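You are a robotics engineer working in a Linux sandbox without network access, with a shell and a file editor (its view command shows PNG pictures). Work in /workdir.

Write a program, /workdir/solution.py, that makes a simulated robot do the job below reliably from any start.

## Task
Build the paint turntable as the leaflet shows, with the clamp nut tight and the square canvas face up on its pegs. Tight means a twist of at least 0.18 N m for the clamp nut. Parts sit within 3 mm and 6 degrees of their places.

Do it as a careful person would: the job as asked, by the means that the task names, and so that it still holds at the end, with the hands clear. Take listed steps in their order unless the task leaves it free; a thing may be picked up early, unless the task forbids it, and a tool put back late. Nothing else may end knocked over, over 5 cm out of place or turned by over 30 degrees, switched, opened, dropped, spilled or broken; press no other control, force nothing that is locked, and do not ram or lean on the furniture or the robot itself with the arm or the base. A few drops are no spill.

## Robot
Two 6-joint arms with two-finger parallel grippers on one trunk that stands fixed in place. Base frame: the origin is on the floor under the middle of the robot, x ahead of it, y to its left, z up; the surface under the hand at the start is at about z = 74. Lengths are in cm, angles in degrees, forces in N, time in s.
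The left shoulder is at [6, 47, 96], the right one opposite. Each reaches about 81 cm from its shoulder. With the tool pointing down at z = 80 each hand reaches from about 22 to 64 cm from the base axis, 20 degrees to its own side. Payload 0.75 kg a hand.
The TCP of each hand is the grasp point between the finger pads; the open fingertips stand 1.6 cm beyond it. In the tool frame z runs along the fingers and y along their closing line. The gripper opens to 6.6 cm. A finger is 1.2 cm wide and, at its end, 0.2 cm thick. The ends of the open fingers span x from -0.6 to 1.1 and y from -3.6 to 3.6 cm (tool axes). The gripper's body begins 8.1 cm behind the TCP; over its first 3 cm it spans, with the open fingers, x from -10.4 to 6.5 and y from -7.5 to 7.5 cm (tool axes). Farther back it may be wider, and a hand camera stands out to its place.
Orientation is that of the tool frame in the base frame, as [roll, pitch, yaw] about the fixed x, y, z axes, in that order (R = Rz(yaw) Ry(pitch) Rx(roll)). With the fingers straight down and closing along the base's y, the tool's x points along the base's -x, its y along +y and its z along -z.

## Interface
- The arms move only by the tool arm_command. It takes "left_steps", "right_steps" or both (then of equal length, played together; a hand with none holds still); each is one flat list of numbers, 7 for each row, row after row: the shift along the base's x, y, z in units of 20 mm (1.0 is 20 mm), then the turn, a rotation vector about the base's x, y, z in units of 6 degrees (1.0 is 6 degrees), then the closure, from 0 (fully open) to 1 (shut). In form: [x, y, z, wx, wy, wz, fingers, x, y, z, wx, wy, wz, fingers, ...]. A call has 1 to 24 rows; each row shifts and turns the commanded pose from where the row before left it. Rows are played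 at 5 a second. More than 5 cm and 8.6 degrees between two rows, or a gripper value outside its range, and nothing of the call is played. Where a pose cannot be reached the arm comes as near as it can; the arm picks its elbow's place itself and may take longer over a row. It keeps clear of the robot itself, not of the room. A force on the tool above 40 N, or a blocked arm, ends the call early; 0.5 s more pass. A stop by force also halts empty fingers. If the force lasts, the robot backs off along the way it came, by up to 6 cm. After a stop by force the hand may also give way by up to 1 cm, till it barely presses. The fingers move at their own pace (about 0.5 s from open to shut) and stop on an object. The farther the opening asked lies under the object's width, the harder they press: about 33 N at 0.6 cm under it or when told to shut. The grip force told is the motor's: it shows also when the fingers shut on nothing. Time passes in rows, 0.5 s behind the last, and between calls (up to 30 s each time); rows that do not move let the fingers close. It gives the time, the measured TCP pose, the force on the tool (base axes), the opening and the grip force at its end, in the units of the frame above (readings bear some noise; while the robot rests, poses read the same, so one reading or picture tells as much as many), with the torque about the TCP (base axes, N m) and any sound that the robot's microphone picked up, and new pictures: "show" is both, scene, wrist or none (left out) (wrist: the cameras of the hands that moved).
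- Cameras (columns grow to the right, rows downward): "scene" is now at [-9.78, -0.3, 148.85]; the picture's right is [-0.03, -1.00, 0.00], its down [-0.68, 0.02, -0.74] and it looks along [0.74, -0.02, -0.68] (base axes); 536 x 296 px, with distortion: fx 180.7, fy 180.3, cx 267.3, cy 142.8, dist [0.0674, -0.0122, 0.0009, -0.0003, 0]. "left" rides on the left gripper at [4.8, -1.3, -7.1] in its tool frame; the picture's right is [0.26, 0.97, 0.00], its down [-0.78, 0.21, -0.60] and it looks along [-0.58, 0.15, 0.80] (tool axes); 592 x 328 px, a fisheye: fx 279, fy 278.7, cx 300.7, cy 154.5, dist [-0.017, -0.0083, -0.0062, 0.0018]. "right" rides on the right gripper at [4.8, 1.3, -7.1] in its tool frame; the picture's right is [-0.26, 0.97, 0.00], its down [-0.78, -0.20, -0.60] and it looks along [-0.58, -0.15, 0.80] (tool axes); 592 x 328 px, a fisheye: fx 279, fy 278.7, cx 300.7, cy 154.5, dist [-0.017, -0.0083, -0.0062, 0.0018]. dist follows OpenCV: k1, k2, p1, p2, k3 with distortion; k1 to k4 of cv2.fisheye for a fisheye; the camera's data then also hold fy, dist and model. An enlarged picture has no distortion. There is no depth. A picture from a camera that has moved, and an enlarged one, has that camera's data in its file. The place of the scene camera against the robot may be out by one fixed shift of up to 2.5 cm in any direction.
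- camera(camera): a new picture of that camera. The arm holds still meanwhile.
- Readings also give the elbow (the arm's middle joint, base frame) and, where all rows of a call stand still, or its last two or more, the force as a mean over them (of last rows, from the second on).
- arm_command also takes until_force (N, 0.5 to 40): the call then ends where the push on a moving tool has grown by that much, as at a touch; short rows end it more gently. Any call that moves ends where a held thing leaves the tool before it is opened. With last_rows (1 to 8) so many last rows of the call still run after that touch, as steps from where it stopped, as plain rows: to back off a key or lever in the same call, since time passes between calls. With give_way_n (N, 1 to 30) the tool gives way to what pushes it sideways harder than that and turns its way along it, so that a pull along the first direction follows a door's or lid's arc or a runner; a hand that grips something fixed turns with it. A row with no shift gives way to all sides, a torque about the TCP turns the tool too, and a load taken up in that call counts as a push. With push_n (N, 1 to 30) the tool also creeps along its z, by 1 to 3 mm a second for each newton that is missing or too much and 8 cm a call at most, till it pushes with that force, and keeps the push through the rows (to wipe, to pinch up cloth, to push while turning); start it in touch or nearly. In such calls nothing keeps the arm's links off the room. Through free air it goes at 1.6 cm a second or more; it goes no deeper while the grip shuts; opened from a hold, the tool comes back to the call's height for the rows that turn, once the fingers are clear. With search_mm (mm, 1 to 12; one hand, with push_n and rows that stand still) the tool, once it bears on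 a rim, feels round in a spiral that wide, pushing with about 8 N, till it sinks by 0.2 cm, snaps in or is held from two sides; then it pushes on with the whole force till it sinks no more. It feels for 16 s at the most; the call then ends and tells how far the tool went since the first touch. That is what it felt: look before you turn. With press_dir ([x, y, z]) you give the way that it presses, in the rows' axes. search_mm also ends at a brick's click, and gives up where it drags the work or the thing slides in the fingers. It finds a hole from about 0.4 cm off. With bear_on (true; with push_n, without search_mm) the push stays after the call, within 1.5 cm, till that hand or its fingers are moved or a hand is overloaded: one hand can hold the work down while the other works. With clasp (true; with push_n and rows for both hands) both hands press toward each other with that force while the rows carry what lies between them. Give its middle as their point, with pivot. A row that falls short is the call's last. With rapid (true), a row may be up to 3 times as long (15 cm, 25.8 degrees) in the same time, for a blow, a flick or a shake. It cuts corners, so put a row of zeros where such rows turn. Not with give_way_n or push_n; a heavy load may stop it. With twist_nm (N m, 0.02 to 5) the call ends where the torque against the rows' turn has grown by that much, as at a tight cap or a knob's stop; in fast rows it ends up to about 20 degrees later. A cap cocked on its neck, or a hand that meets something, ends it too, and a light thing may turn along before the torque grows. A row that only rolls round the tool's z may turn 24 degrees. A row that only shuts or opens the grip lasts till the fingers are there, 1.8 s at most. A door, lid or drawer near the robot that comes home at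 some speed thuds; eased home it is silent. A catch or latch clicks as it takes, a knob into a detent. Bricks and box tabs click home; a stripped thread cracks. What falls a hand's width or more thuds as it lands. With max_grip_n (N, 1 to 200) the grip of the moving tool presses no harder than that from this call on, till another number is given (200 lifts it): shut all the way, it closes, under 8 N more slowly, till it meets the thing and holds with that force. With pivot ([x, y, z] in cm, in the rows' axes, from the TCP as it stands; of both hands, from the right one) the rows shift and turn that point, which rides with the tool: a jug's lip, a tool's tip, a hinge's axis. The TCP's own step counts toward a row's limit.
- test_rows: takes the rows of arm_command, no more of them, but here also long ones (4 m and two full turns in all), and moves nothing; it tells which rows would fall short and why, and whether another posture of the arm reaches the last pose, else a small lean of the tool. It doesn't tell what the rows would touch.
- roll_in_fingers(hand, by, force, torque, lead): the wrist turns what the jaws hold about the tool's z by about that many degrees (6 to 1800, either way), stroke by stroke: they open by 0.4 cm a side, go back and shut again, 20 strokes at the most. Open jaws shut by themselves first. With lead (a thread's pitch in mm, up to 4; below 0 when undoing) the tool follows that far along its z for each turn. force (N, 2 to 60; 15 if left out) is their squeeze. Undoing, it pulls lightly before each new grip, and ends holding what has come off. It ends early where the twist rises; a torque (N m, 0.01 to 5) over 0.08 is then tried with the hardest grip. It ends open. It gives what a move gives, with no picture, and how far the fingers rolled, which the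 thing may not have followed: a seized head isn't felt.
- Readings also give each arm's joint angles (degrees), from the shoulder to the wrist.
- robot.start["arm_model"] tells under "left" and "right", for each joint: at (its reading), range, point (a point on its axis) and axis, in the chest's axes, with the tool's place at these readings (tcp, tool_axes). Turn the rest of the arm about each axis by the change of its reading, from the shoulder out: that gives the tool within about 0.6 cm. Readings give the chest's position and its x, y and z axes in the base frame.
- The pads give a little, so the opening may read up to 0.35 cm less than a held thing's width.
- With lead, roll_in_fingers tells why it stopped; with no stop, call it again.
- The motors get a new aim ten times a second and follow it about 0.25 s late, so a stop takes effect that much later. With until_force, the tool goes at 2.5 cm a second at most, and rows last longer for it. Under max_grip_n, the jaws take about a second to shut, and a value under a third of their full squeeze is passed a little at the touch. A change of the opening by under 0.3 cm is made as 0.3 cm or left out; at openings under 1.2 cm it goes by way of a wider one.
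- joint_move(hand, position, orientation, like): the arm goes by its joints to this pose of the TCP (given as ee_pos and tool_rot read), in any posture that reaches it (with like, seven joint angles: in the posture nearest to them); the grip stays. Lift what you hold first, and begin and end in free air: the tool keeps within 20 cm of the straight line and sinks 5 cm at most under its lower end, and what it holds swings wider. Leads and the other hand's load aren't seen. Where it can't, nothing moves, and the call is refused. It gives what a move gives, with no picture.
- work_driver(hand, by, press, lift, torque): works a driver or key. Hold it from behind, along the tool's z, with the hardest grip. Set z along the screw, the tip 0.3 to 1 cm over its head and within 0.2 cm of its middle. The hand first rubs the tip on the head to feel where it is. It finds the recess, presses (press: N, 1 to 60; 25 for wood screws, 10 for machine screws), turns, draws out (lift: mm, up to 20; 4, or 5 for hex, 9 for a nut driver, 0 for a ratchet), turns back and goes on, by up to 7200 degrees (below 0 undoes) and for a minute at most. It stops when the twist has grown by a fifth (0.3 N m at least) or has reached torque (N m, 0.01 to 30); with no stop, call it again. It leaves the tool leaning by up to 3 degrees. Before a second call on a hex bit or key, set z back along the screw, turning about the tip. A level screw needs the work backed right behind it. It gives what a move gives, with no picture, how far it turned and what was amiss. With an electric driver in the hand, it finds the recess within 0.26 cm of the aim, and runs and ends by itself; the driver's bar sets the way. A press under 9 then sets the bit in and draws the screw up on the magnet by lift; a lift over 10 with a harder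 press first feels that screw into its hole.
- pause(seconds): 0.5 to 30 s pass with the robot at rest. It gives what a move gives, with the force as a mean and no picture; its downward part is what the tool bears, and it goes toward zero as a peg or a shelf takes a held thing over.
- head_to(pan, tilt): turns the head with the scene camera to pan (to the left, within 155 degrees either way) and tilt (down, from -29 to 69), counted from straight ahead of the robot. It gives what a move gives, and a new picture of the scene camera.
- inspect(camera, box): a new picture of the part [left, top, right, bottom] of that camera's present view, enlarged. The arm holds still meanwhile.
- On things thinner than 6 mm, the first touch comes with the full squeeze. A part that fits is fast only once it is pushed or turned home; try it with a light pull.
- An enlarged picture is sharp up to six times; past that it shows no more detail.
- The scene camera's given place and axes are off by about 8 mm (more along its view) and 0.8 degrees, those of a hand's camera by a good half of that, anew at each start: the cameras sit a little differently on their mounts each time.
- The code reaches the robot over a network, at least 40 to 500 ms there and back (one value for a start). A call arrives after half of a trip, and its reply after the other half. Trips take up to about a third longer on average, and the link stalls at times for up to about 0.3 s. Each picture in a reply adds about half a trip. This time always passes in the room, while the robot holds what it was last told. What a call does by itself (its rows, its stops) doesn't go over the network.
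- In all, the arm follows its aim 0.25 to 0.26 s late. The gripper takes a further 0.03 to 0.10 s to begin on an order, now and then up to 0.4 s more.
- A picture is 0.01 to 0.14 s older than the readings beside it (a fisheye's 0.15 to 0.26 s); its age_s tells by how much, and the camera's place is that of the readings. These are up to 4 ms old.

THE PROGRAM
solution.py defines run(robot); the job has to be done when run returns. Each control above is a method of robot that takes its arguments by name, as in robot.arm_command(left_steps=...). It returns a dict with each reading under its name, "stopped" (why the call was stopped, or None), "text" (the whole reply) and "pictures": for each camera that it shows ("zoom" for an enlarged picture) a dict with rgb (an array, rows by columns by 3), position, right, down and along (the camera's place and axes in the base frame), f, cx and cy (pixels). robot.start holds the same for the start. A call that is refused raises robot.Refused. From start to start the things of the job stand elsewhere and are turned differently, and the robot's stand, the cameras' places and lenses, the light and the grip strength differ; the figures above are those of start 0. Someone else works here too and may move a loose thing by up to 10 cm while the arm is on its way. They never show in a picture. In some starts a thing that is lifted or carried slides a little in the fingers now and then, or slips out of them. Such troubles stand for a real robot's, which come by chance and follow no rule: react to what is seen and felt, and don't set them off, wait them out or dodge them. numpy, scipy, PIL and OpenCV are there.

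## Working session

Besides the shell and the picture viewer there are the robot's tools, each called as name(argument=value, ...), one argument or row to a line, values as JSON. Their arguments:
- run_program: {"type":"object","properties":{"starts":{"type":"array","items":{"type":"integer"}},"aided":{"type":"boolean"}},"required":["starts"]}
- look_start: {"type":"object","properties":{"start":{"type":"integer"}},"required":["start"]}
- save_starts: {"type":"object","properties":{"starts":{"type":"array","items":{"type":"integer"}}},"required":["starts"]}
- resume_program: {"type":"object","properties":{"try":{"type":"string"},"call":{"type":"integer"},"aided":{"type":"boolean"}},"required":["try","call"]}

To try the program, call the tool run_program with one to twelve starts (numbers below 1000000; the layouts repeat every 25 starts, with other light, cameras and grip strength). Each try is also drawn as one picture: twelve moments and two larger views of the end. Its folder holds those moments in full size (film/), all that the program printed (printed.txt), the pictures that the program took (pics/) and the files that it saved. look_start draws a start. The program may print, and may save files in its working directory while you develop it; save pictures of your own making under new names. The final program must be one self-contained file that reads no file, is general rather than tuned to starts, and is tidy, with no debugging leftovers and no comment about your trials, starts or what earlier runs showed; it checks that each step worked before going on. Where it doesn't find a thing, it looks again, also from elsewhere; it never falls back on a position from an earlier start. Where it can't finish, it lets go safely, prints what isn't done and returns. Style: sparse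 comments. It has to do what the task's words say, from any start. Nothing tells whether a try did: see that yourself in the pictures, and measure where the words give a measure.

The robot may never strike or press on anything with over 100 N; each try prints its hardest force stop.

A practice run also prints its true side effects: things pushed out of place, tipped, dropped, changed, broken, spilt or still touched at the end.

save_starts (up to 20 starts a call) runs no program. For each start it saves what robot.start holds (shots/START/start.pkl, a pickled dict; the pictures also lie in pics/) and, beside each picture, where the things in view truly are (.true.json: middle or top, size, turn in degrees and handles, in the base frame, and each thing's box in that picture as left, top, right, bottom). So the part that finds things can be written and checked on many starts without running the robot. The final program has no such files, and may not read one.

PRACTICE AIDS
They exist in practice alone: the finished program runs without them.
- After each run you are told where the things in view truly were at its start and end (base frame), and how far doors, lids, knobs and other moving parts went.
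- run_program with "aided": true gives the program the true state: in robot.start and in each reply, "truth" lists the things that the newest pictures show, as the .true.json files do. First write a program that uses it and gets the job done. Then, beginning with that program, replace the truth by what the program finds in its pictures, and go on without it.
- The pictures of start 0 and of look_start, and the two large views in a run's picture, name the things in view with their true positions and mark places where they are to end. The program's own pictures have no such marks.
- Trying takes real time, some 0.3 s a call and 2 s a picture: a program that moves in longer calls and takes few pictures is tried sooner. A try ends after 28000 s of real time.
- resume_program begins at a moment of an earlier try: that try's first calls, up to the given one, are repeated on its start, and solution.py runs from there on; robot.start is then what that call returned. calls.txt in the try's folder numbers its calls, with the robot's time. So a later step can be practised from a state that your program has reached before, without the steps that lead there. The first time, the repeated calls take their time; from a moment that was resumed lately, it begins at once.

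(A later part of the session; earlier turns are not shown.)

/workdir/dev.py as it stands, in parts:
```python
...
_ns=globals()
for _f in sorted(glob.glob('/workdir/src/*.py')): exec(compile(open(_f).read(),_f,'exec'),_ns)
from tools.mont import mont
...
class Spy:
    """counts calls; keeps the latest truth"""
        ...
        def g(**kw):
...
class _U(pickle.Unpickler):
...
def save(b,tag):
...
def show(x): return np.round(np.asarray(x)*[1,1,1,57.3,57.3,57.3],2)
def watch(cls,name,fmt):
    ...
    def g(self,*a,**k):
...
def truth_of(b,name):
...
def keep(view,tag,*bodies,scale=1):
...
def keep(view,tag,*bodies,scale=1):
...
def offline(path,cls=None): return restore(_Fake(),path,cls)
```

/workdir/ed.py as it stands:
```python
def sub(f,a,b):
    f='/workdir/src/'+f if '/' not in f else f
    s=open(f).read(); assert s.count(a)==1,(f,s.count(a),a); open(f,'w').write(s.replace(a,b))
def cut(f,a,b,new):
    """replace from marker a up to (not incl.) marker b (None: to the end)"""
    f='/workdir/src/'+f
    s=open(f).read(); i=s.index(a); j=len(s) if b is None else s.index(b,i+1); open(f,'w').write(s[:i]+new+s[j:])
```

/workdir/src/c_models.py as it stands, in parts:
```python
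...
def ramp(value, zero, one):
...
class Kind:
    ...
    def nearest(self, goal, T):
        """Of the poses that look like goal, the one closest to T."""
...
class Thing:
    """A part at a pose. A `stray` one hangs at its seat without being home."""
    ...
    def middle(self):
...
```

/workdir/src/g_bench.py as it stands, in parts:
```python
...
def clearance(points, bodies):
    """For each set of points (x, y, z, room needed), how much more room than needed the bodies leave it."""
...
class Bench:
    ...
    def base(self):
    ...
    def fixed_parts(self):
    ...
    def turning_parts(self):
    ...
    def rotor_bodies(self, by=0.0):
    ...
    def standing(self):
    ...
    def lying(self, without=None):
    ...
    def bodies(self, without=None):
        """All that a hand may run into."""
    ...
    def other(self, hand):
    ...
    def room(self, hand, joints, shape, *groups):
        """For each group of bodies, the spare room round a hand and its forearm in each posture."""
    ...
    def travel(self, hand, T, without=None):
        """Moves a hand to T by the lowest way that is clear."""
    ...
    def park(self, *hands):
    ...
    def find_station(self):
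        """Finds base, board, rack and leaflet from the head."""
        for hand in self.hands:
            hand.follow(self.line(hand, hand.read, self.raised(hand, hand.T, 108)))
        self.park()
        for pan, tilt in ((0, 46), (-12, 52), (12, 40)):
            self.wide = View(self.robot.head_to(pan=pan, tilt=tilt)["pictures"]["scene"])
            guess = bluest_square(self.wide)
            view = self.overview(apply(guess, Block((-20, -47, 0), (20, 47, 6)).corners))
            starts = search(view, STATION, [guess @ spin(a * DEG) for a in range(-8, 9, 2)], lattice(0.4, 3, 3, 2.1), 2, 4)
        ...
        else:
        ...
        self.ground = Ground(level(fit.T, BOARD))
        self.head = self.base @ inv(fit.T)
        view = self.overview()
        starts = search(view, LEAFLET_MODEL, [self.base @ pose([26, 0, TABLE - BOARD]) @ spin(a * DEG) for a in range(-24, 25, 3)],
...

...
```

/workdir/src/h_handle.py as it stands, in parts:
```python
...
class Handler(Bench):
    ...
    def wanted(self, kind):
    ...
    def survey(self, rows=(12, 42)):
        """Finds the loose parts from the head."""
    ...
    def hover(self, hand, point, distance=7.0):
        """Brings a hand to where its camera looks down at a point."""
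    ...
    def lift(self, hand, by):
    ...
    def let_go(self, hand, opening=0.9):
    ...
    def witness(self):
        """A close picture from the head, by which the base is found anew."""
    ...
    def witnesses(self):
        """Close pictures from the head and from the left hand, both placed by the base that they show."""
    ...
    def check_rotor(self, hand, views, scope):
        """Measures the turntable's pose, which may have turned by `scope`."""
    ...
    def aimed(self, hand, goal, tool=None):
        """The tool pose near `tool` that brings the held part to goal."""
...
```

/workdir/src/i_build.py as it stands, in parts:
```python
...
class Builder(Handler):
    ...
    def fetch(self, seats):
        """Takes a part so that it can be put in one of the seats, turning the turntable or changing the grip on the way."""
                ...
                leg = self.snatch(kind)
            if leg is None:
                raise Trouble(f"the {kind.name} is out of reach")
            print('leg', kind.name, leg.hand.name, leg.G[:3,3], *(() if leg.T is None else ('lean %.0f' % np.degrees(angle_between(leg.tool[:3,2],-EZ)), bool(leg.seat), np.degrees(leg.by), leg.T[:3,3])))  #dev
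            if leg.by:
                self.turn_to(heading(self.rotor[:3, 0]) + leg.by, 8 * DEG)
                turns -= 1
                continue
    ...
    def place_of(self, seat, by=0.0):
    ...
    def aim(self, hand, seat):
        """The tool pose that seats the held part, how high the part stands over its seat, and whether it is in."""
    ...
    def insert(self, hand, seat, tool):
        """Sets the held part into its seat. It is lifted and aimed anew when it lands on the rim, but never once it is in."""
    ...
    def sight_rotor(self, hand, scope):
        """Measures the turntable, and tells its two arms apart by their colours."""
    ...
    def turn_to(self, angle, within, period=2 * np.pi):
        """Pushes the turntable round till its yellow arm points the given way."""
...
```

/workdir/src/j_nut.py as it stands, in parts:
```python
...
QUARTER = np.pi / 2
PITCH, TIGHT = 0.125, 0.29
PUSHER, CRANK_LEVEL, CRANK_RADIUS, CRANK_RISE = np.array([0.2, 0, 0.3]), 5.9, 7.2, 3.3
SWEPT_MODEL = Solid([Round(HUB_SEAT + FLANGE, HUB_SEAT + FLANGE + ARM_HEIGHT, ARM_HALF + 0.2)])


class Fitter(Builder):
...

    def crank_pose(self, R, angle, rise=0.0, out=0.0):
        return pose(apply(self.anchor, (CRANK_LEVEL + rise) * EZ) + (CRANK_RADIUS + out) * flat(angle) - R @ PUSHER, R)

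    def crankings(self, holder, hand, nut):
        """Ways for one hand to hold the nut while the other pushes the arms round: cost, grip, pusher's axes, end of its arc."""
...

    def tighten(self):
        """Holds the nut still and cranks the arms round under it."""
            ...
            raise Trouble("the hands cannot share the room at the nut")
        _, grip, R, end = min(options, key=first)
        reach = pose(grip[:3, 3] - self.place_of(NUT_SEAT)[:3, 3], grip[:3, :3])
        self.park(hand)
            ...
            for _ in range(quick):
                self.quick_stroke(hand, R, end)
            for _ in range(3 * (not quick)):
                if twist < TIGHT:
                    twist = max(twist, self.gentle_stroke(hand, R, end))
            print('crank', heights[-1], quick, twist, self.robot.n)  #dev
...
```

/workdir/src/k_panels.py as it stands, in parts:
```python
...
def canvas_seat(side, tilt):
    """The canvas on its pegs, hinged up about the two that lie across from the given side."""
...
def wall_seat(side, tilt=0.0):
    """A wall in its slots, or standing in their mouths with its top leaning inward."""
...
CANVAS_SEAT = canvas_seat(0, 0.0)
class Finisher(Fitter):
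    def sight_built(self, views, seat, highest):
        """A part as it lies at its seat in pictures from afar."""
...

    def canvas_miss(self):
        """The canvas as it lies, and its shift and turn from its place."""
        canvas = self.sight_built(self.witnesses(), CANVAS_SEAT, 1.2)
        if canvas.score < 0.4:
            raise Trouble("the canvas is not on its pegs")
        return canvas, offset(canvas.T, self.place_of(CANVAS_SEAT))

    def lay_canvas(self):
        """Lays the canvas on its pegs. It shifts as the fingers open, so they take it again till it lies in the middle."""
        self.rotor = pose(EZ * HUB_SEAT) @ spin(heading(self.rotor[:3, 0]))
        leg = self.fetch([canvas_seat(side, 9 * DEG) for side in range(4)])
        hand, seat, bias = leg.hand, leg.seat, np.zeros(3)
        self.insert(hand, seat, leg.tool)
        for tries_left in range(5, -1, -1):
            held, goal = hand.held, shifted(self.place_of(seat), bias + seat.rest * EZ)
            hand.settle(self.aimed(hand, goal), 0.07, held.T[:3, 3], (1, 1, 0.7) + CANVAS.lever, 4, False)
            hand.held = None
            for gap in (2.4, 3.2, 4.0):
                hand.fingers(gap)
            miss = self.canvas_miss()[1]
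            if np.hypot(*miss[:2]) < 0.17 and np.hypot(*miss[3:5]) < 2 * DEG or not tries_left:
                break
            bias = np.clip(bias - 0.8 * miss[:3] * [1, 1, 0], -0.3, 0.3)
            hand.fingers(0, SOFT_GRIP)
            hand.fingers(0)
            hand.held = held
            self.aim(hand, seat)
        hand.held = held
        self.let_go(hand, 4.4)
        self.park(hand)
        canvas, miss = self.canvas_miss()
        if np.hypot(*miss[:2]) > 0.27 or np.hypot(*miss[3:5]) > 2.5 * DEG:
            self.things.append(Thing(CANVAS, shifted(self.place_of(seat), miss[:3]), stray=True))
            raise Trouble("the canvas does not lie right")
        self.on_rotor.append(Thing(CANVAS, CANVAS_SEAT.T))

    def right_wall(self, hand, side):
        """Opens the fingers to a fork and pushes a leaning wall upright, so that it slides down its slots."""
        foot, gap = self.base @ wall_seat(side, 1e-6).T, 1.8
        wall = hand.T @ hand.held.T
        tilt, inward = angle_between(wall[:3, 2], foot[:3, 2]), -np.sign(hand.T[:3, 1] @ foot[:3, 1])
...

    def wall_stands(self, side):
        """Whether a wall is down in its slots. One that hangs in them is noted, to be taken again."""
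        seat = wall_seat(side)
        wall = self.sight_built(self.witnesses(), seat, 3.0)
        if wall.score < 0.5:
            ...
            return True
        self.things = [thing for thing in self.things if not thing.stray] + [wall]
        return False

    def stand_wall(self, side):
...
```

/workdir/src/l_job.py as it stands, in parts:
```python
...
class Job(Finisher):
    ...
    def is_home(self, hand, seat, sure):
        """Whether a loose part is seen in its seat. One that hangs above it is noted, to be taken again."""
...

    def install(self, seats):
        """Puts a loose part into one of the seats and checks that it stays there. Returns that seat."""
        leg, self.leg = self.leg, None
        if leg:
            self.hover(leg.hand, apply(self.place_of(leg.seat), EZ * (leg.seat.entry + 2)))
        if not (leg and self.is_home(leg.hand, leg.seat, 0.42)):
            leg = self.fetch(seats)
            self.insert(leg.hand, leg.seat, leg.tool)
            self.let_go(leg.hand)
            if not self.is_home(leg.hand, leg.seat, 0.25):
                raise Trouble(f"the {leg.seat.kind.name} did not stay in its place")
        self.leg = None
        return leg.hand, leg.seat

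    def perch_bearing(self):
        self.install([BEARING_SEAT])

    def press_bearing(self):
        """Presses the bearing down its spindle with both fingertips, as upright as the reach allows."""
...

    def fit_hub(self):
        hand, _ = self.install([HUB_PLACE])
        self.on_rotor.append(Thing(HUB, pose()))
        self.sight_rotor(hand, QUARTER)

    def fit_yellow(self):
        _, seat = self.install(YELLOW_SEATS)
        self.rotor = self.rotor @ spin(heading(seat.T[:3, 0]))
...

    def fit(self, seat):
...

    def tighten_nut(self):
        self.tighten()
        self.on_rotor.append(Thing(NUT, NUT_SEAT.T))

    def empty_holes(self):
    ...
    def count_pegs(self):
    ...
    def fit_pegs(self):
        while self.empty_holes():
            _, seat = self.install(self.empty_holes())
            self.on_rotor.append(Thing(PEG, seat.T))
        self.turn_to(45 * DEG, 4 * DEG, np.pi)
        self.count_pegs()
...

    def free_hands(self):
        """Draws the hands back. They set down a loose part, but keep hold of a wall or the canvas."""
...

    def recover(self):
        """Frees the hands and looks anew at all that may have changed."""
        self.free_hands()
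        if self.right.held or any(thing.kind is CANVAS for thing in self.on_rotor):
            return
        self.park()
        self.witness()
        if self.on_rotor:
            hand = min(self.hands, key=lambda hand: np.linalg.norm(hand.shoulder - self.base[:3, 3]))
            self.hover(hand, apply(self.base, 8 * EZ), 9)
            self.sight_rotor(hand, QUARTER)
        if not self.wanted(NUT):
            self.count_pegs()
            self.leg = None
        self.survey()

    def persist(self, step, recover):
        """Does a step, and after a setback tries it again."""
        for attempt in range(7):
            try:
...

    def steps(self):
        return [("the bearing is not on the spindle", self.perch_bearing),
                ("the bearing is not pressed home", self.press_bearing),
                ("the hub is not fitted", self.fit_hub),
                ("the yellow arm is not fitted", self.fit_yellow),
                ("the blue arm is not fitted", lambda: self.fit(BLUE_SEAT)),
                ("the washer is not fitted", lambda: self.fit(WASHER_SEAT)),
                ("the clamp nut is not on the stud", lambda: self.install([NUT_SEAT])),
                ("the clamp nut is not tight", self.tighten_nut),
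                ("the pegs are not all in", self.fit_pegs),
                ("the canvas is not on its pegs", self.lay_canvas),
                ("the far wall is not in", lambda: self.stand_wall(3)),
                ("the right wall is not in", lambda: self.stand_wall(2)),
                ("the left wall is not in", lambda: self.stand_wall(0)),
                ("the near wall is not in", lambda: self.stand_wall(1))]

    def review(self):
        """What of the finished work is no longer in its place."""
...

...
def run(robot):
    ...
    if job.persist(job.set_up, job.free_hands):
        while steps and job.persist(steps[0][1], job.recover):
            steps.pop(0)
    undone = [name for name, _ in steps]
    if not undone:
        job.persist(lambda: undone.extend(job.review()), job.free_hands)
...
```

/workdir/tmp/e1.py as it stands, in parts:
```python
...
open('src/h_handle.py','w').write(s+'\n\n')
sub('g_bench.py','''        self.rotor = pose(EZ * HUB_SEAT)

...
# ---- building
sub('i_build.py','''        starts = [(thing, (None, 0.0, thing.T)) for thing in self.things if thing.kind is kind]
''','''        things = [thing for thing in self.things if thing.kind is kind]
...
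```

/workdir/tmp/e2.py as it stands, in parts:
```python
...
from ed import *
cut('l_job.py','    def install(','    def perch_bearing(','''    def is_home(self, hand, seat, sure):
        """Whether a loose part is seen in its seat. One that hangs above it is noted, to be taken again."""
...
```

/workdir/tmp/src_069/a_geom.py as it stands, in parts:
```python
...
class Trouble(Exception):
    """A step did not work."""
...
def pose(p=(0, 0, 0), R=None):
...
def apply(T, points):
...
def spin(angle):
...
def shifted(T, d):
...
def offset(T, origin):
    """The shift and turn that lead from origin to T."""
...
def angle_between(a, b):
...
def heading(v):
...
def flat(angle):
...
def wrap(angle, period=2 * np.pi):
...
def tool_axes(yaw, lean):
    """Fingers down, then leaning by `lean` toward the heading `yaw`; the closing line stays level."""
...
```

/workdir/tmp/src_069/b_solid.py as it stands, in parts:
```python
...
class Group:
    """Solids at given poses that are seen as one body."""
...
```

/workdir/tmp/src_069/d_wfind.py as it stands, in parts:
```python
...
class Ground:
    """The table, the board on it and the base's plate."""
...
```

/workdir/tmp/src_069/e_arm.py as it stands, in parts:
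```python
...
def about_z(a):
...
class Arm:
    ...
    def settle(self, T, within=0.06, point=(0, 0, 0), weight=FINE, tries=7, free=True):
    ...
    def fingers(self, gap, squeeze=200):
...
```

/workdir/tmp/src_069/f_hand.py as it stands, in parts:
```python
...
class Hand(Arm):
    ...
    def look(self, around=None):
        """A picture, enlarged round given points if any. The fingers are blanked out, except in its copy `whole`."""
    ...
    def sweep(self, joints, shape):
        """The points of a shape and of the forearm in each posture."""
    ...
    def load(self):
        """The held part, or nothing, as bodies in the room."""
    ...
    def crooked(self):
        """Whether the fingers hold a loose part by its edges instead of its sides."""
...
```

```bash
cd /workdir && cat > tmp/e3.py <<'EOF'
import sys; sys.path.insert(0,'/workdir')
from ed import *
sub('g_bench.py','        self.head = self.base @ inv(fit.T)\n','        self.head = self.base @ inv(fit.T) @ self.head\n')
cut('l_job.py','    def install(','    def press_bearing(','''    def install(self, seats):
        """Puts a loose part into one of the seats, unless an earlier try left it there, and checks that it stays."""
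        leg, kind = self.leg, seats[0].kind
        if leg:
            self.hover(leg.hand, apply(self.place_of(leg.seat), EZ * (leg.seat.entry + 2)))
        if not (leg and self.is_home(leg.hand, leg.seat, 0.42 if any(thing.kind is kind for thing in self.things) else 0.28)):
            leg = self.fetch(seats)
            self.insert(leg.hand, leg.seat, leg.tool)
            self.let_go(leg.hand)
            if not self.is_home(leg.hand, leg.seat, 0.25):
                raise Trouble(f"the {kind.name} did not stay in its place")
        self.things = [thing for thing in self.things if thing.kind is not kind or kind.count > 1]
        return leg.hand, leg.seat

''')
sub('l_job.py','''    def fit_hub(self):
        hand, _ = self.install([HUB_PLACE])
        self.on_rotor.append(Thing(HUB, pose()))
        self.sight_rotor(hand, QUARTER)
''','''    def fit_bearing(self):
        self.install([BEARING_SEAT])
        self.press_bearing()

    def fit_hub(self):
        if self.wanted(HUB):
            self.install([HUB_PLACE])
            self.on_rotor.append(Thing(HUB, pose()))
            self.sight_rotor(self.leg.hand, QUARTER)
''')
sub('l_job.py','''        return leg.hand, leg.seat

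''','''        return leg.seat

''')
sub('l_job.py','_, seat = self.install(YELLOW_SEATS)','seat = self.install(YELLOW_SEATS)')
sub('l_job.py','''    def tighten_nut(self):
        self.tighten()
''','''    def fit_nut(self):
        self.install([NUT_SEAT])
        self.tighten()
''')
sub('l_job.py','''            _, seat = self.install(self.empty_holes())
            self.on_rotor.append(Thing(PEG, seat.T))
''','''            self.leg = None
            seat = self.install(self.empty_holes())
            self.on_rotor.append(Thing(PEG, seat.T))
''')
cut('l_job.py','    def recover(','    def persist(','''    def recover(self):
        """Frees the hands and looks anew at all that may have changed."""
        self.free_hands()
        self.park()
        self.witness()
        if self.on_rotor:
            hand = min(self.hands, key=lambda hand: np.linalg.norm(hand.shoulder - self.base[:3, 3]))
            self.hover(hand, apply(self.base, 8 * EZ), 9)
            self.sight_rotor(hand, QUARTER)
        if not self.wanted(NUT):
            self.count_pegs()
        self.survey()

''')
sub('l_job.py','for attempt in range(7):','for attempt in range(9):')
cut('l_job.py','    def steps(','    def review(','''    def steps(self):
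        """For each step what is amiss without it, how it is done, and how the robot recovers from a setback in it."""
        loose = [("the thrust bearing is not pressed home", self.fit_bearing),
                 ("the hub is not fitted", self.fit_hub),
                 ("the yellow arm is not fitted", self.fit_yellow),
                 ("the blue arm is not fitted", lambda: self.fit(BLUE_SEAT)),
                 ("the washer is not fitted", lambda: self.fit(WASHER_SEAT)),
                 ("the clamp nut is not tight", self.fit_nut),
                 ("the pegs are not all in", self.fit_pegs)]
        panels = [("the canvas is not on its pegs", self.lay_canvas),
                  ("the far wall is not in", lambda: self.stand_wall(3)),
                  ("the right wall is not in", lambda: self.stand_wall(2)),
                  ("the left wall is not in", lambda: self.stand_wall(0)),
                  ("the near wall is not in", lambda: self.stand_wall(1))]
        return [(*step, self.recover) for step in loose] + [(*step, self.free_hands) for step in panels]

''')
sub('l_job.py','''        while steps and job.persist(steps[0][1], job.recover):
            steps.pop(0)
    undone = [name for name, _ in steps]
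''','''        while steps and job.persist(*steps[0][1:]):
            steps.pop(0)
    undone = [step[0] for step in steps]
''')
sub('i_build.py','''            if leg is None:
                raise Trouble(f"the {kind.name} is out of reach")
''','''            if leg is None and not turns:
                raise Trouble(f"the {kind.name} is out of reach")
''')
sub('i_build.py','''            print('leg', kind.name,''','''            if leg: print('leg', kind.name,''')
sub('i_build.py','''            if leg.by:
                self.turn_to(heading(self.rotor[:3, 0]) + leg.by, 8 * DEG)
''','''            if leg is None or leg.by:
                self.turn_to(heading(self.rotor[:3, 0]) + (leg.by if leg else 40 * DEG), 8 * DEG)
''')
cut('k_panels.py','    def canvas_miss(','    def right_wall(','''    def canvas_miss(self):
        """The shift and turn by which the canvas misses its place, or None if it is not there."""
        canvas = self.sight_built(self.witnesses(), CANVAS_SEAT, 1.2)
        return offset(canvas.T, self.place_of(CANVAS_SEAT)) if canvas.score > 0.4 else None

    def canvas_lies(self):
        """Whether the canvas lies right. One that lies askew on its pegs is noted, to be taken again."""
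        self.things = [thing for thing in self.things if not thing.stray]
        miss = self.canvas_miss()
        if miss is None:
            return False
        if np.hypot(*miss[:2]) < 0.27 and np.hypot(*miss[3:5]) < 2.5 * DEG:
            self.on_rotor.append(Thing(CANVAS, CANVAS_SEAT.T))
            return True
        self.things.append(Thing(CANVAS, shifted(self.place_of(self.leg.seat), miss[:3]), stray=True))
        return False

    def lay_canvas(self):
        """Lays the canvas on its pegs. It shifts as the fingers open, so they take it again till it lies in the middle."""
        if self.leg and not self.leg.hand.held and self.canvas_lies():
            return
        self.rotor = pose(EZ * HUB_SEAT) @ spin(heading(self.rotor[:3, 0]))
        leg = self.fetch([canvas_seat(side, 9 * DEG) for side in range(4)])
        hand, seat, bias = leg.hand, leg.seat, np.zeros(3)
        self.insert(hand, seat, leg.tool)
        for tries_left in range(5, -1, -1):
            held, goal = hand.held, shifted(self.place_of(seat), bias + seat.rest * EZ)
            hand.settle(self.aimed(hand, goal), 0.07, held.T[:3, 3], (1, 1, 0.7) + CANVAS.lever, 4, False)
            hand.held = None
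            for gap in (2.4, 3.2, 4.0):
                hand.fingers(gap)
            miss = self.canvas_miss()
            if miss is None or np.hypot(*miss[:2]) < 0.17 and np.hypot(*miss[3:5]) < 2 * DEG or not tries_left:
                break
            bias = np.clip(bias - 0.8 * miss[:3] * [1, 1, 0], -0.3, 0.3)
            hand.fingers(0, SOFT_GRIP)
            hand.fingers(0)
            hand.held = held
            self.aim(hand, seat)
        hand.held = held
        self.let_go(hand, 4.4)
        self.lift(hand, 9)
        if not self.canvas_lies():
            raise Trouble("the canvas does not lie right on its pegs")

''')
sub('k_panels.py','''        seat = wall_seat(side)
        wall = self.sight_built''','''        seat, self.things = wall_seat(side), [thing for thing in self.things if not thing.stray]
        wall = self.sight_built''')
sub('k_panels.py','''        self.things = [thing for thing in self.things if not thing.stray] + [wall]
''','''        self.things.append(wall)
''')
EOF
python tmp/e3.py && git -C /workdir status >/dev/null 2>&1; grep -n "let_go(hand, 4.4)" -B3 -A4 src/k_panels.py; cat > head.py <<'EOF'
import sys,time; sys.path.insert(0,'/workdir')
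from dev import *
TRUE={'thrust bearing':'bearing','hub':'hub','yellow arm':'arm','blue arm':'arm','washer':'washer','clamp nut':'nut','peg':'peg','canvas':'square canvas','wall':'wall'}
def near_truth(b,kind,T,r): return [t for t in truth_of(b,TRUE[kind.name]) if np.linalg.norm(t[0]-apply(T,kind.middle))<r]
def note(b,tag,h,seat):
    T=h.T@h.held.T; G=seat.kind.nearest(b.place_of(seat),T)
    print(' *',b.robot.n,tag,seat.kind.name,show(offset(T,G)),'%.2f'%h.held.score,'gap',h.gap,apply(T,seat.kind.middle),near_truth(b,seat.kind,T,2.5))
    keep(b.last_view,f'{b.robot.n}_{tag}',(seat.kind.solid,T),(Group(b.turning_parts()),b.base@b.rotor) if seat.turning else (Group(b.fixed_parts()),b.base))
    if seat.kind not in LOOSE: keep(b.last_wide,f'{b.robot.n}_{tag}w',(seat.kind.solid,T),(Group(b.fixed_parts()),b.base))
Builder.note=note
def _sp(s,a,r):
    keep(s.last_view,f'{s.robot.n}_sight',(a[1].kind.solid,r[0].T))
    return f'{s.robot.n} {a[1].kind.name} h %.2f score %.2f'%(r[1],r[0].score)+str(near_truth(s,a[1].kind,r[0].T,4))
def _sb(s,a,r):
    tag=f'{s.robot.n}_built{int(r.T[0,3])}{int(r.T[1,3])}'
    keep(s.last_view,tag,(r.kind.solid,r.T))
    if len(a[0])>1: keep(s.last_wide,tag+'w',(r.kind.solid,r.T))
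    return f'{s.robot.n} {r.kind.name} {show(offset(r.T,s.place_of(a[1])))} score %.2f'%r.score+str(r.middle)+str(near_truth(s,r.kind,r.T,4))
def _pk(s,a,r):
    h=a[0]
    if r: keep(s.last_view,f'{s.robot.n}_held',(h.held.kind.solid,h.T@h.held.T))
    return f'{s.robot.n} {r}'+(f' gap {h.gap} score %.2f crooked {h.crooked()} '%h.held.score+str(show(offset(h.held.T,inv(a[2])))) if r else '')
def _spot(s,a,r):
    if not r or a[1].kind.long: keep(a[0],f'{s.robot.n}_spot',(a[1].kind.solid,a[1].T))
    return f'{s.robot.n} '+a[1].kind.name+' '+str(r)+' %.2f'%a[1].score+str(a[1].middle)+' tilt %.0f'%(angle_between(a[1].T[:3,2],EZ)/DEG)+str(near_truth(s,a[1].kind,a[1].T,3))
class Tee:
    def __init__(s): s.f=open('log.txt','w',1); s.out=sys.stdout; s.short=[]
    def write(s,t): s.f.write(t)
    def flush(s): s.f.flush()
def watchers():
    watch(Fitter,'sight_part',_sp); watch(Finisher,'sight_built',_sb); watch(Handler,'pick',_pk); watch(Handler,'spot',_spot)
    watch(Handler,'check_base',lambda s,a,r:'%.2f'%r+str(show(offset(s.base,s.anchor))))
    watch(Handler,'check_rotor',lambda s,a,r:'%.2f'%r+str(show(offset(s.rotor,pose()))))
    watch(Handler,'press',lambda s,a,r:'%.2f'%r)
    watch(Handler,'survey',lambda s,a,r:' '.join('%s%s%.2f'%(t.kind.name[:4],t.middle.round(1),t.score) for t in s.things if t.kind in LOOSE))
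def logged(robot,body):
    import traceback,resource
    tee=sys.stdout=Tee(); t0=time.time(); spy=Spy(robot); watchers()
    try: body(spy)
    except Exception: traceback.print_exc(file=sys.stdout)
    sys.stdout=tee.out; tee.f.close()
    lines=[l[:110] for l in open('log.txt').read().split('\n') if l.startswith(('Setback','Traceback','Not done','The turn','RESULT'))]
    print('\n'.join(lines[:7]+lines[7:][-1:]))
    print('calls',spy.n,'clock',spy.clock,'real %.0f cpu %.0f mem %d'%(time.time()-t0,time.process_time(),resource.getrusage(0).ru_maxrss/1000))
_run=run
def full(robot):
    f=Job.persist; count=[0]
    def persist(s,*a):
        r=f(s,*a); save(s,f's{count[0]}'); count[0]+=1; return r
    Job.persist=persist
    logged(robot,_run)
EOF
cat > build.py <<'EOF'
import glob,re,sys
text=''
for f in sorted(glob.glob('/workdir/src/*.py')):
    text+=''.join(l for l in open(f) if not l.rstrip().endswith('#dev')).strip('\n')+'\n\n\n'
text=re.sub(r'\n{4,}','\n\n\n',text).rstrip('\n')+'\n'
text=re.sub(r'\n\n\n(    \S)',r'\n\n\1',text)
compile(text,'solution.py','exec'); open(sys.argv[1] if len(sys.argv)>1 else '/workdir/solution.py','w').write(text); print(text.count('\n'),'lines')
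EOF
python build.py tmp/sol.py; python -m pyflakes tmp/sol.py 2>&1 | head; grep -n "print" tmp/sol.py
```

```text
73-            hand.held = held
74-            self.aim(hand, seat)
75-        hand.held = held
76:        self.let_go(hand, 4.4)
77-        self.lift(hand, 9)
78-        if not self.canvas_lies():
79-            raise Trouble("the canvas does not lie right on its pegs")
80-
2319 lines
python3.13: No module named pyflakes
2274:                print("Setback:", trouble)
2319:    print("Not done: " + "; ".join(undone) + "." if undone else "The turntable is built.")
```

```bash
cd /workdir && python - <<'EOF'
from ed import *
sub('k_panels.py','''        self.lift(hand, 9)
''','''        self.things.append(Thing(CANVAS, self.place_of(CANVAS_SEAT), stray=True))
        self.park(hand)
''')
EOF
ls -t tmp/*.py | head -20; cat $(ls -t tmp/*.py | grep -v "e[0-9].py\|sol.py" | xargs grep -l "route\|ways" | head -1)
```

```text
tmp/sol.py
tmp/e3.py
tmp/e2.py
tmp/e1.py
tmp/fr5.py
tmp/fr4.py
tmp/fr3.py
tmp/fr2.py
tmp/fr1.py
tmp/wv.py
tmp/hold.py
tmp/wt.py
tmp/t2.py
tmp/t1.py
tmp/v1.py
tmp/id3.py
tmp/id.py
tmp/id2.py
tmp/st1.py
tmp/det.py
import sys; sys.path.insert(0,'/workdir')
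from dev import *
b=offline('runs/064_start0/state_cal.pkl',Finisher); h=b.right; h.zero*=0; b.left.zero*=0
b.on_rotor=[Thing(HUB,pose()),Thing(CANVAS,canvas_seat(0,0).T)]; b.rotor=pose(EZ*HUB_SEAT)@spin(np.pi/4)
b0=b.base; l0=b.leaflet; th=[t.T for t in b.things]
for bx,by in ((40.8,-4),(45.8,-4),(45.8,-14),(50.8,-4),(55.8,-4),(55.8,-9)):
    M=pose([bx-b0[0,3],by-b0[1,3],0]); b.ground=Ground(M@b0); b.leaflet=M@l0; b.things=[Thing(WALL,M@T) for T in th[:4]]
    pick=b.ways(h,WALL,b.things[0].T,1.2,None,b.things[0])[0]
    out=[]
    for side in range(4):
        for tilt in range(0,41,4):
            s=wall_seat(side,tilt*DEG); c,tools=b.ways(h,WALL,b.place_of(s),0.6,None,b.things[0]); c=c+0*pick
            if np.isfinite(c).any():
                i=np.nanargmin(c); G=WALL.grasps[i]; out.append('%d: t%d c%.1f l%.0f a%.0f'%(side,tilt,c[i],np.degrees(np.arctan2(G[0,2],-G[2,2])),G[0,3])); break
        else: out.append('%d: none'%side)
    print(bx,by,' | '.join(out),np.isfinite(pick).astype(int))
print([b.place_of(wall_seat(k))[:3,3] for k in range(4)])
```

```bash
cd /workdir && cat > tmp/cr.py <<'EOF'
import sys; sys.path.insert(0,'/workdir')
from dev import *
import resource
b=offline('runs/067_start0/state_cal.pkl',Job); b.blunders=[]; b.leg=None
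for h in b.hands: h.zero*=0
b0=b.base; l0=b.leaflet; th=[t for t in b.things if t.kind not in LOOSE]; T0=[t.T for t in th]
for bx,by in itertools.product((40.8,45.8,50.8,55.8),(-4,-9,-14)):
    M=pose([bx-b0[0,3],by-b0[1,3],0]); b.ground=Ground(M@b0); b.anchor=b.base; b.leaflet=M@l0; b.things=[Thing(t.kind,M@T) for t,T in zip(th,T0)]
    b.on_rotor=[Thing(HUB,pose())]; t=time.time()
    for holder in b.right,b.left:
        hand=b.other(holder); o=list(b.crankings(holder,hand,b.place_of(NUT_SEAT)))
        if o:
            c,grip,R,end=min(o,key=first); home=heading(hand.shoulder-b.base[:3,3])
            print(bx,by,holder.name,len(o),'cost %.2f lean %.0f swivel %.0f end %.0f roll %.0f'%(c,angle_between(R[:,2],-EZ)/DEG,wrap(heading(R[:,2])-home-np.pi)/DEG,(end-home)/DEG,np.arcsin(abs(R[2,1]))/DEG),'holder lean %.0f'%(angle_between(grip[:3,2],-EZ)/DEG),'%.1fs'%(time.time()-t),resource.getrusage(0).ru_maxrss//1000); break
        else: print(bx,by,holder.name,'none')
EOF
python tmp/cr.py; python - <<'EOF'
import json,glob
d=json.load(open(sorted(glob.glob('/workdir/shots/6/pics/*scene*.true.json'))[0]))
print(d if isinstance(d,dict) else d[:4])
EOF
```

```text
40.8 -4 right 44 cost 2.60 lean 20 swivel -10 end 60 roll 20 holder lean 50 8.1s 107
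40.8 -9 right 77 cost 2.38 lean 30 swivel -25 end 60 roll 30 holder lean 42 5.8s 107
40.8 -14 right 95 cost 3.47 lean 55 swivel -25 end 45 roll 0 holder lean 34 5.0s 107
45.8 -4 right 33 cost 2.38 lean 30 swivel -25 end 60 roll 30 holder lean 50 6.3s 107
45.8 -9 right 234 cost 2.72 lean 40 swivel -25 end 60 roll 29 holder lean 50 4.1s 107
45.8 -14 right 157 cost 3.43 lean 40 swivel -0 end 60 roll 29 holder lean 42 2.4s 107
50.8 -4 right 89 cost 3.03 lean 40 swivel -25 end 45 roll 29 holder lean 50 4.4s 107
50.8 -9 right 198 cost 3.35 lean 55 swivel -25 end 60 roll 39 holder lean 50 3.4s 107
50.8 -14 right none
50.8 -14 left none
55.8 -4 right 97 cost 4.24 lean 48 swivel -25 end 45 roll 0 holder lean 50 3.8s 107
55.8 -9 right 31 cost 4.48 lean 48 swivel -10 end 60 roll 35 holder lean 50 0.9s 107
55.8 -14 right none
55.8 -14 left none
{'time_s': 0.0, 'things': [{'name': 'thrust bearing', 'centre': [30.5, 41.1, 75.0], 'size': [3.2, 3.2, 1.0], 'yaw': 23.0, 'tilt': 20, 'foot_top_z': [73.8, 76.2], 'box': [162, 143, 171, 151]}, {'name': 'turntable hub', 'centre': [42.7, 43.2, 76.5], 'size': [4.8, 4.8, 5.3], 'yaw': 12.0, 'tilt': 65, 'foot_top_z': [72.8, 80.2], 'box': [163, 116, 176, 127]}, {'name': 'turntable arm', 'centre': [63.5, 30.5, 75.2], 'size': [17.6, 2.4, 1.2], 'yaw': 91.0, 'tilt': 28, 'foot_top_z': [74.0, 76.4], 'box': [190, 89, 227, 95]}, {'name': 'turntable arm', 'centre': [56.8, 26.0, 75.5], 'size': [17.6, 2.4, 1.2], 'yaw': -90.0, 'tilt': 0, 'foot_top_z': [74.9, 76.1], 'box': [196, 98, 235, 105]}, {'name': 'thick washer', 'centre': [54.2, 38.3, 75.1], 'size': [2.8, 2.8, 0.5], 'yaw': 166.0, 'tilt': 0, 'foot_top_z': [74.9, 75.4], 'box': [186, 102, 192, 107]}, {'name': 'canvas peg', 'centre': [28.3, 18.8, 76.1], 'size': [2.3, 2.3, 4.3], 'yaw': -52.0, 'tilt': 0, 'foot_top_z':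 [74.0, 78.3], 'box': [217, 149, 223, 157]}, {'name': 'canvas peg', 'centre': [47.5, 15.0, 77.0], 'size': [2.3, 2.3, 4.3], 'yaw': -120.0, 'tilt': 0, 'foot_top_z': [74.9, 79.2], 'box': [233, 112, 239, 119]}, {'name': 'canvas peg', 'centre': [28.1, 35.5, 76.1], 'size': [2.3, 2.3, 4.3], 'yaw': -130.0, 'tilt': 0, 'foot_top_z': [74.0, 78.3], 'box': [174, 147, 182, 155]}, {'name': 'canvas peg', 'centre': [49.5, 32.3, 77.0], 'size': [2.3, 2.3, 4.3], 'yaw': -140.0, 'tilt': 0, 'foot_top_z': [74.9, 79.2], 'box': [195, 107, 202, 114]}, {'name': 'square canvas', 'centre': [45.8, -41.6, 82.5], 'size': [15.2, 15.2, 1.7], 'yaw': -90.0, 'tilt': 90, 'foot_top_z': [74.9, 90.1], 'box': [357, 90, 386, 142]}, {'name': 'splash wall', 'centre': [45.8, -21.9, 80.4], 'size': [23.9, 0.3, 11.0], 'yaw': 0.0, 'tilt': 2, 'foot_top_z': [74.9, 85.9], 'box': [315, 96, 326, 148]}, {'name': 'splash wall', 'centre': [45.8, -26.4, 80.4], 'size': [23.9, 0.3, 11.0], 'yaw': 0.0, 'tilt': 2, 'foot_top_z': [74.9, 85.9], 'box': [324, 89, 338, 149]}, {'name': 'splash wall', 'centre': [45.8, -30.9, 80.4], 'size': [23.9, 0.3, 11.0], 'yaw': 0.0, 'tilt': 2, 'foot_top_z': [74.9, 85.9], 'box': [334, 101, 351, 149]}, {'name': 'splash wall', 'centre': [45.8, -35.4, 80.4], 'size': [23.9, 0.3, 11.0], 'yaw': 0.0, 'tilt': 2, 'foot_top_z': [74.9, 85.9], 'box': [344, 90, 363, 149]}, {'name': 'clamp nut', 'centre': [45.8, 27.1, 75.5], 'size': [3.2, 3.2, 1.3], 'yaw': -169.0, 'tilt': 0, 'foot_top_z': [74.9, 76.2], 'box': [205, 116, 212, 123]}, {'name': 'turntable base', 'centre': [45.8, -4.0, 77.2], 'size': [29.0, 29.0, 4.6], 'yaw': -90.0, 'tilt': 0, 'foot_top_z': [74.9, 79.5], 'box': [241, 95, 312, 153]}]}
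```

```bash
cd /workdir && cat > tmp/cr2.py <<'EOF'
import sys; sys.path.insert(0,'/workdir')
from dev import *
b=offline('runs/067_start0/state_cal.pkl',Job); b.blunders=[]; b.leg=None
for h in b.hands: h.zero*=0
b0=b.base; l0=b.leaflet; th=[t for t in b.things if t.kind not in LOOSE]; T0=[t.T for t in th]
self=b
for bx,by in ((50.8,-14),(55.8,-14),(55.8,-9)):
    M=pose([bx-b0[0,3],by-b0[1,3],0]); b.ground=Ground(M@b0); b.anchor=b.base; b.leaflet=M@l0; b.things=[Thing(t.kind,M@T) for t,T in zip(th,T0)]
    b.on_rotor=[Thing(HUB,pose())]; holder,hand,nut=b.right,b.left,b.place_of(NUT_SEAT)
    still, grips, pushes = self.standing() + self.lying(), [], []
    for (i,G), S in itertools.product(list(enumerate(NUT.grasps))[-6:], NUT.turns):
        joints = [holder.joints(shifted(nut @ S @ G, way)) for way in (0 * EZ, 4 * EZ)]
        strain = max(holder.strain(q) for q in joints)
        if strain < 1 and self.room(holder, joints, holder.shape(4.4), still + [(SWEPT_MODEL, self.base)])[0].min() > 0.05:
            grips.append((2 * strain, nut @ S @ G,LEANS[i]))
    print(bx,by,'grips',collections.Counter(g[2] for g in grips))
    home, shape = heading(hand.shoulder - self.base[:3, 3]), hand.shape(0.0)
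    for lean, swivel, roll, end in itertools.product((40, 48, 55, 62, 68,74), (-25, -10, 0, 10, 25), (0, -90, 90, -130, 130,180),(25, 45, 60, 75)):
        R = tool_axes(home + np.pi + swivel * DEG, lean * DEG) @ about_z(roll * DEG)
        joints = [hand.joints(self.crank_pose(R, home + (end - a) * DEG, rise)) for a in range(0, 121, 30) for rise in (0, CRANK_RISE)]
        strain = max(hand.strain(q) for q in joints)
        if strain < 1.25:
            points = hand.sweep(joints, shape); c=clearance(points, still).min()
            if c>0.2:
                sp=max(clearance(points, holder.bodies(g[1], 4.4)).min() for g in grips)
                pushes.append((round(strain,2),lean,swivel,roll,end,round(c,2),round(sp,2),'elbow %.0f pitch %.0f'%(min(q[2] for q in joints)/DEG,min(q[4] for q in joints)/DEG)))
    for p in sorted(pushes)[:8]: print('   ',*p)
EOF
python tmp/cr2.py
```

```text
50.8 -14 grips Counter({10: 20, 18: 16, 26: 14, 34: 14, 42: 11, 50: 10})
    1.02 48 -10 90 60 1.35 1.79 elbow 46 pitch 16
    1.02 48 10 -90 60 1.35 1.62 elbow 46 pitch 16
    1.04 48 -10 -130 60 1.03 1.7 elbow 45 pitch 16
    1.04 48 10 130 60 0.5 1.78 elbow 45 pitch 16
    1.05 48 -10 -90 60 1.35 1.76 elbow 45 pitch 16
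    1.05 48 -10 0 60 1.03 1.49 elbow 44 pitch 17
    1.05 48 10 0 60 1.03 1.44 elbow 44 pitch 17
    1.05 48 10 90 60 1.35 1.63 elbow 45 pitch 16
55.8 -14 grips Counter({26: 11, 34: 11, 18: 10, 42: 10, 10: 9, 50: 8})
55.8 -9 grips Counter({42: 10, 26: 8, 34: 8, 50: 7, 18: 6})
    0.95 48 -10 0 60 1.03 1.42 elbow 49 pitch 15
    0.95 48 10 0 60 1.03 1.49 elbow 49 pitch 15
    0.96 48 -10 -90 60 1.35 1.42 elbow 49 pitch 15
    0.96 48 10 90 60 1.35 1.48 elbow 49 pitch 15
    0.97 48 -10 -130 60 1.03 1.57 elbow 50 pitch 15
    0.97 48 -10 90 60 1.35 1.44 elbow 50 pitch 15
    0.97 48 10 -90 60 1.35 1.42 elbow 50 pitch 15
    0.97 48 10 130 60 0.5 1.42 elbow 50 pitch 15
```

```bash
cd /workdir && cat > tmp/e4.py <<'EOF'
import sys; sys.path.insert(0,'/workdir')
from ed import *
sub('j_nut.py','''ARM_HALF + 0.2)])
''','''ARM_HALF + 0.2)])
Push = collections.namedtuple("Push", "home lean swivel roll end")
''')
cut('j_nut.py','    def crank_pose(','    def tighten(','''    def crank_pose(self, push, angle, rise=0.0, out=0.0):
        """The pusher at an angle round the spindle; it leans the more the farther that is from its shoulder."""
        lean = push.lean + 0.6 * push.lean * (1 - np.cos(angle - push.home))
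        R = tool_axes(push.home + np.pi + push.swivel, lean) @ about_z(push.roll)
        return pose(apply(self.anchor, (CRANK_LEVEL + rise) * EZ) + (CRANK_RADIUS + out) * flat(angle) - R @ PUSHER, R)

    def crankings(self, holder, hand, nut):
        """Ways for one hand to hold the nut while the other pushes the arms round: cost, grip and push."""
        still, grips, pushes = self.standing() + self.lying(), [], []
        for G, S in itertools.product(NUT.grasps[-4:], NUT.turns):
            joints = [holder.joints(shifted(nut @ S @ G, way)) for way in (0 * EZ, 4 * EZ)]
            strain = max(holder.strain(q) for q in joints)
            if strain < 1 and self.room(holder, joints, holder.shape(4.4), still + [(SWEPT_MODEL, self.base)])[0].min() > 0.05:
                grips.append((2 * strain, nut @ S @ G))
        home, shape = heading(hand.shoulder - self.base[:3, 3]), hand.shape(0.0)
        for lean, swivel, roll, end in itertools.product(range(20, 51, 5), (-25, -10, 0, 10, 25), (0, -90, 90, -130, 130), (25, 45, 60, 75)):
            push = Push(home, lean * DEG, swivel * DEG, roll * DEG, home + end * DEG)
            joints = [hand.joints(self.crank_pose(push, push.end - a * DEG, rise)) for a in range(0, 121, 30) for rise in (0, CRANK_RISE)]
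            strain = max(hand.strain(q) for q in joints)
            if strain < 1:
                pushes.append((2 * strain + max(70 + swivel - end, 0) / 50, push, joints))
        for cost, push, joints in sorted(pushes, key=first)[:150]:
            points = hand.sweep(joints, shape)
            if clearance(points, still).min() > 0.5:
                for more, grip in sorted(grips, key=first)[:24]:
                    spare = clearance(points, holder.bodies(grip, 4.4)).min()
                    if spare > 0.5:
                        yield cost + more + 3 * ramp(spare, 3.5, 0.5), grip, push

    def start_stroke(self, hand, push):
        """The way down behind the next arm, the angle at which it ends, and by how much the stroke turns that arm."""
        bare, arm = hand.shape(0.0) * [1, 1, 1, 0], heading((self.base @ self.rotor)[:3, 0])
        q = hand.joints(self.crank_pose(push, push.end))
        lag = next((a for a in np.arange(40, 4, -2) * DEG if self.room(hand, [q], bare, self.rotor_bodies(push.end + a - arm))[0][0] < 0), 0.2)
        by = (push.end + lag - arm - 20 * DEG) % QUARTER + 20 * DEG
        angle = push.end + lag - by - 38 * DEG
        way = [self.crank_pose(push, angle, rise) for rise in (CRANK_RISE, CRANK_RISE, 0)]
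        if np.linalg.norm(apply(hand.T, PUSHER) - self.base[:3, 3]) > 18:
            self.travel(hand, way[0])
        return way, angle, by

    def way_back(self, push, angle):
        return [self.crank_pose(push, angle - a * DEG, rise) for a, rise in ((0, 0), (8, 0), (12, CRANK_RISE), (50, CRANK_RISE))]

    def quick_stroke(self, hand, push):
        way, angle, by = self.start_stroke(hand, push)
        arc = [self.crank_pose(push, a) for a in np.linspace(angle, push.end, int((push.end - angle) / (16 * DEG)) + 2)[1:]]
        hand.go(*way, *arc, *self.way_back(push, push.end), step=2.6)
        self.rotor = self.rotor @ spin(by)

    def gentle_stroke(self, hand, push):
        """A stroke that ends when the nut is tight. Returns the greatest twist that the holding hand felt."""
        holder, (way, angle, by) = self.other(hand), self.start_stroke(hand, push)
        trim, twist, most = np.zeros(2), 0.0, 0.0
        while angle < push.end and most < TIGHT:
            angle = min(angle + (9 if twist > 0.1 else 22) * DEG, push.end)
            hand.go(*way, self.crank_pose(push, angle, *trim), step=2.0, free=False)
            way, at = [], apply(hand.T, PUSHER) - self.anchor[:3, 3]
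            trim = np.clip(trim + 0.7 * np.array([CRANK_LEVEL - at[2], CRANK_RADIUS - np.hypot(*at[:2])]), -0.8, 0.8)
            twist = hand.reply[holder.name + "_wrist_torque"][2]
            if twist > 0.2:
                twist = np.mean([self.robot.pause(seconds=0.5)[holder.name + "_wrist_torque"][2] for _ in range(3)])
            most = max(most, twist)
            print('   push %.0f lag %.0f z %.2f r %.2f twist %.2f' % ((push.end - angle) / DEG, wrap(angle - heading(at)) / DEG, at[2], np.hypot(*at[:2]), twist))  #dev
        short = wrap(push.end - heading(at))
        hand.go(*self.way_back(push, push.end - short - 6 * DEG), step=2.6)
        self.rotor = self.rotor @ spin(by - short)
        self.check_rotor(holder, [holder.look()], 45 * DEG)
        return most

''')
sub('j_nut.py','_, grip, R, end = min(options, key=first)\n','_, grip, push = min(options, key=first)\n        print(holder.name, np.degrees(push) - [0, 0, 0, 0, push.home / DEG])  #dev\n')
sub('j_nut.py','self.quick_stroke(hand, R, end)','self.quick_stroke(hand, push)')
sub('j_nut.py','self.gentle_stroke(hand, R, end)','self.gentle_stroke(hand, push)')
s=open('tmp/cr.py').read()
i=s.index("            c,grip,R,end"); j=s.index("        else: print")
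s=s[:i]+"""            c,grip,p=min(o,key=first)
            print(bx,by,holder.name,len(o),'cost %.2f'%c,np.degrees(p)-[0,0,0,0,p.home/DEG],'holder lean %.0f'%(angle_between(grip[:3,2],-EZ)/DEG),'%.1fs'%(time.time()-t)); break
"""+s[j:]
open('tmp/cr.py','w').write(s)
EOF
python tmp/e4.py; python tmp/cr.py
```

```text
40.8 -4 right 188 cost 2.08 [124.31  20.   -25.    90.    45.  ] holder lean 50 6.7s
40.8 -9 right 152 cost 2.35 [121.86  25.   -25.    90.    60.  ] holder lean 42 7.8s
40.8 -14 right 87 cost 3.47 [ 119.7   40.   -25.  -130.    45. ] holder lean 34 8.0s
45.8 -4 right 162 cost 2.09 [127.97  20.   -10.    90.    60.  ] holder lean 50 8.1s
45.8 -9 right 369 cost 2.64 [ 125.4   25.   -10.  -130.    60. ] holder lean 50 7.2s
45.8 -14 right 507 cost 3.49 [ 123.12   40.    -25.   -130.     75.  ] holder lean 42 7.5s
50.8 -4 right 86 cost 3.01 [ 131.3   30.   -25.  -130.    45. ] holder lean 50 8.6s
50.8 -9 right 383 cost 3.19 [128.66  30.     0.   130.    60.  ] holder lean 50 7.6s
50.8 -14 right 101 cost 3.74 [ 126.29   40.    -10.   -130.     60.  ] holder lean 50 1.5s
55.8 -4 right 155 cost 4.14 [134.32  45.   -25.     0.    45.  ] holder lean 50 7.7s
55.8 -9 right 38 cost 4.52 [ 131.65   35.      0.   -130.     60.  ] holder lean 50 1.5s
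55.8 -14 right none
55.8 -14 left none
```

```bash
cd /workdir && cat > tmp/cr2.py <<'EOF'
import sys; sys.path.insert(0,'/workdir')
from dev import *
b=offline('runs/067_start0/state_cal.pkl',Job); b.blunders=[]; b.leg=None
for h in b.hands: h.zero*=0
b0=b.base; l0=b.leaflet; th=[t for t in b.things if t.kind not in LOOSE]; T0=[t.T for t in th]
self=b
for bx,by in ((55.8,-14),):
    M=pose([bx-b0[0,3],by-b0[1,3],0]); b.ground=Ground(M@b0); b.anchor=b.base; b.leaflet=M@l0; b.things=[Thing(t.kind,M@T) for t,T in zip(th,T0)]
    b.on_rotor=[Thing(HUB,pose())]; holder,hand,nut=b.right,b.left,b.place_of(NUT_SEAT)
    still, grips, pushes = self.standing() + self.lying(), [], []
    home, shape = heading(hand.shoulder - self.base[:3, 3]), hand.shape(0.0)
    for lean, swivel, roll, end in itertools.product(range(35,56,2), (-15, -10, 0, 10), (0, -90, 90, -130, 130),(45, 60)):
        push = Push(home, lean * DEG, swivel * DEG, roll * DEG, home + end * DEG)
        joints = [hand.joints(self.crank_pose(push, push.end - a * DEG, rise)) for a in range(0, 121, 30) for rise in (0, CRANK_RISE)]
        strain = max(hand.strain(q) for q in joints)
        points = hand.sweep(joints, shape); c=clearance(points, still).min()
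        pushes.append((round(strain,2),lean,swivel,roll,end,round(c,2),'elbow',np.array([q[2] for q in joints[::2]])/DEG,'pitch',np.array([q[4] for q in joints[::2]])/DEG))
    for p in sorted(pushes,key=first)[:8]: print('   ',*p)
EOF
python tmp/cr2.py
```

```text
    1.3 47 0 0 60 0.52 elbow [44.43 50.38 51.6  50.38 44.43] pitch [ 8.94 17.5  21.39 17.5   8.94]
    1.3 47 0 -90 60 -0.48 elbow [45.09 51.12 52.32 50.98 44.81] pitch [ 8.43 16.95 20.87 17.08  8.77]
    1.3 47 0 90 60 -0.47 elbow [44.81 50.98 52.32 51.12 45.09] pitch [ 8.77 17.08 20.87 16.95  8.43]
    1.32 45 0 -130 60 -0.6 elbow [42.82 48.88 50.15 48.77 42.59] pitch [12.17 20.7  24.4  20.79 12.4 ]
    1.32 45 0 130 60 -0.44 elbow [42.59 48.77 50.15 48.88 42.82] pitch [12.4  20.79 24.4  20.7  12.17]
    1.33 45 0 -90 60 0.08 elbow [42.45 48.41 49.64 48.26 42.15] pitch [12.42 21.02 24.75 21.15 12.72]
    1.33 45 0 90 60 0.08 elbow [42.15 48.26 49.64 48.41 42.45] pitch [12.72 21.15 24.75 21.02 12.42]
    1.34 45 0 0 60 0.55 elbow [41.66 47.58 48.83 47.58 41.66] pitch [13.02 21.62 25.3  21.62 13.02]
```

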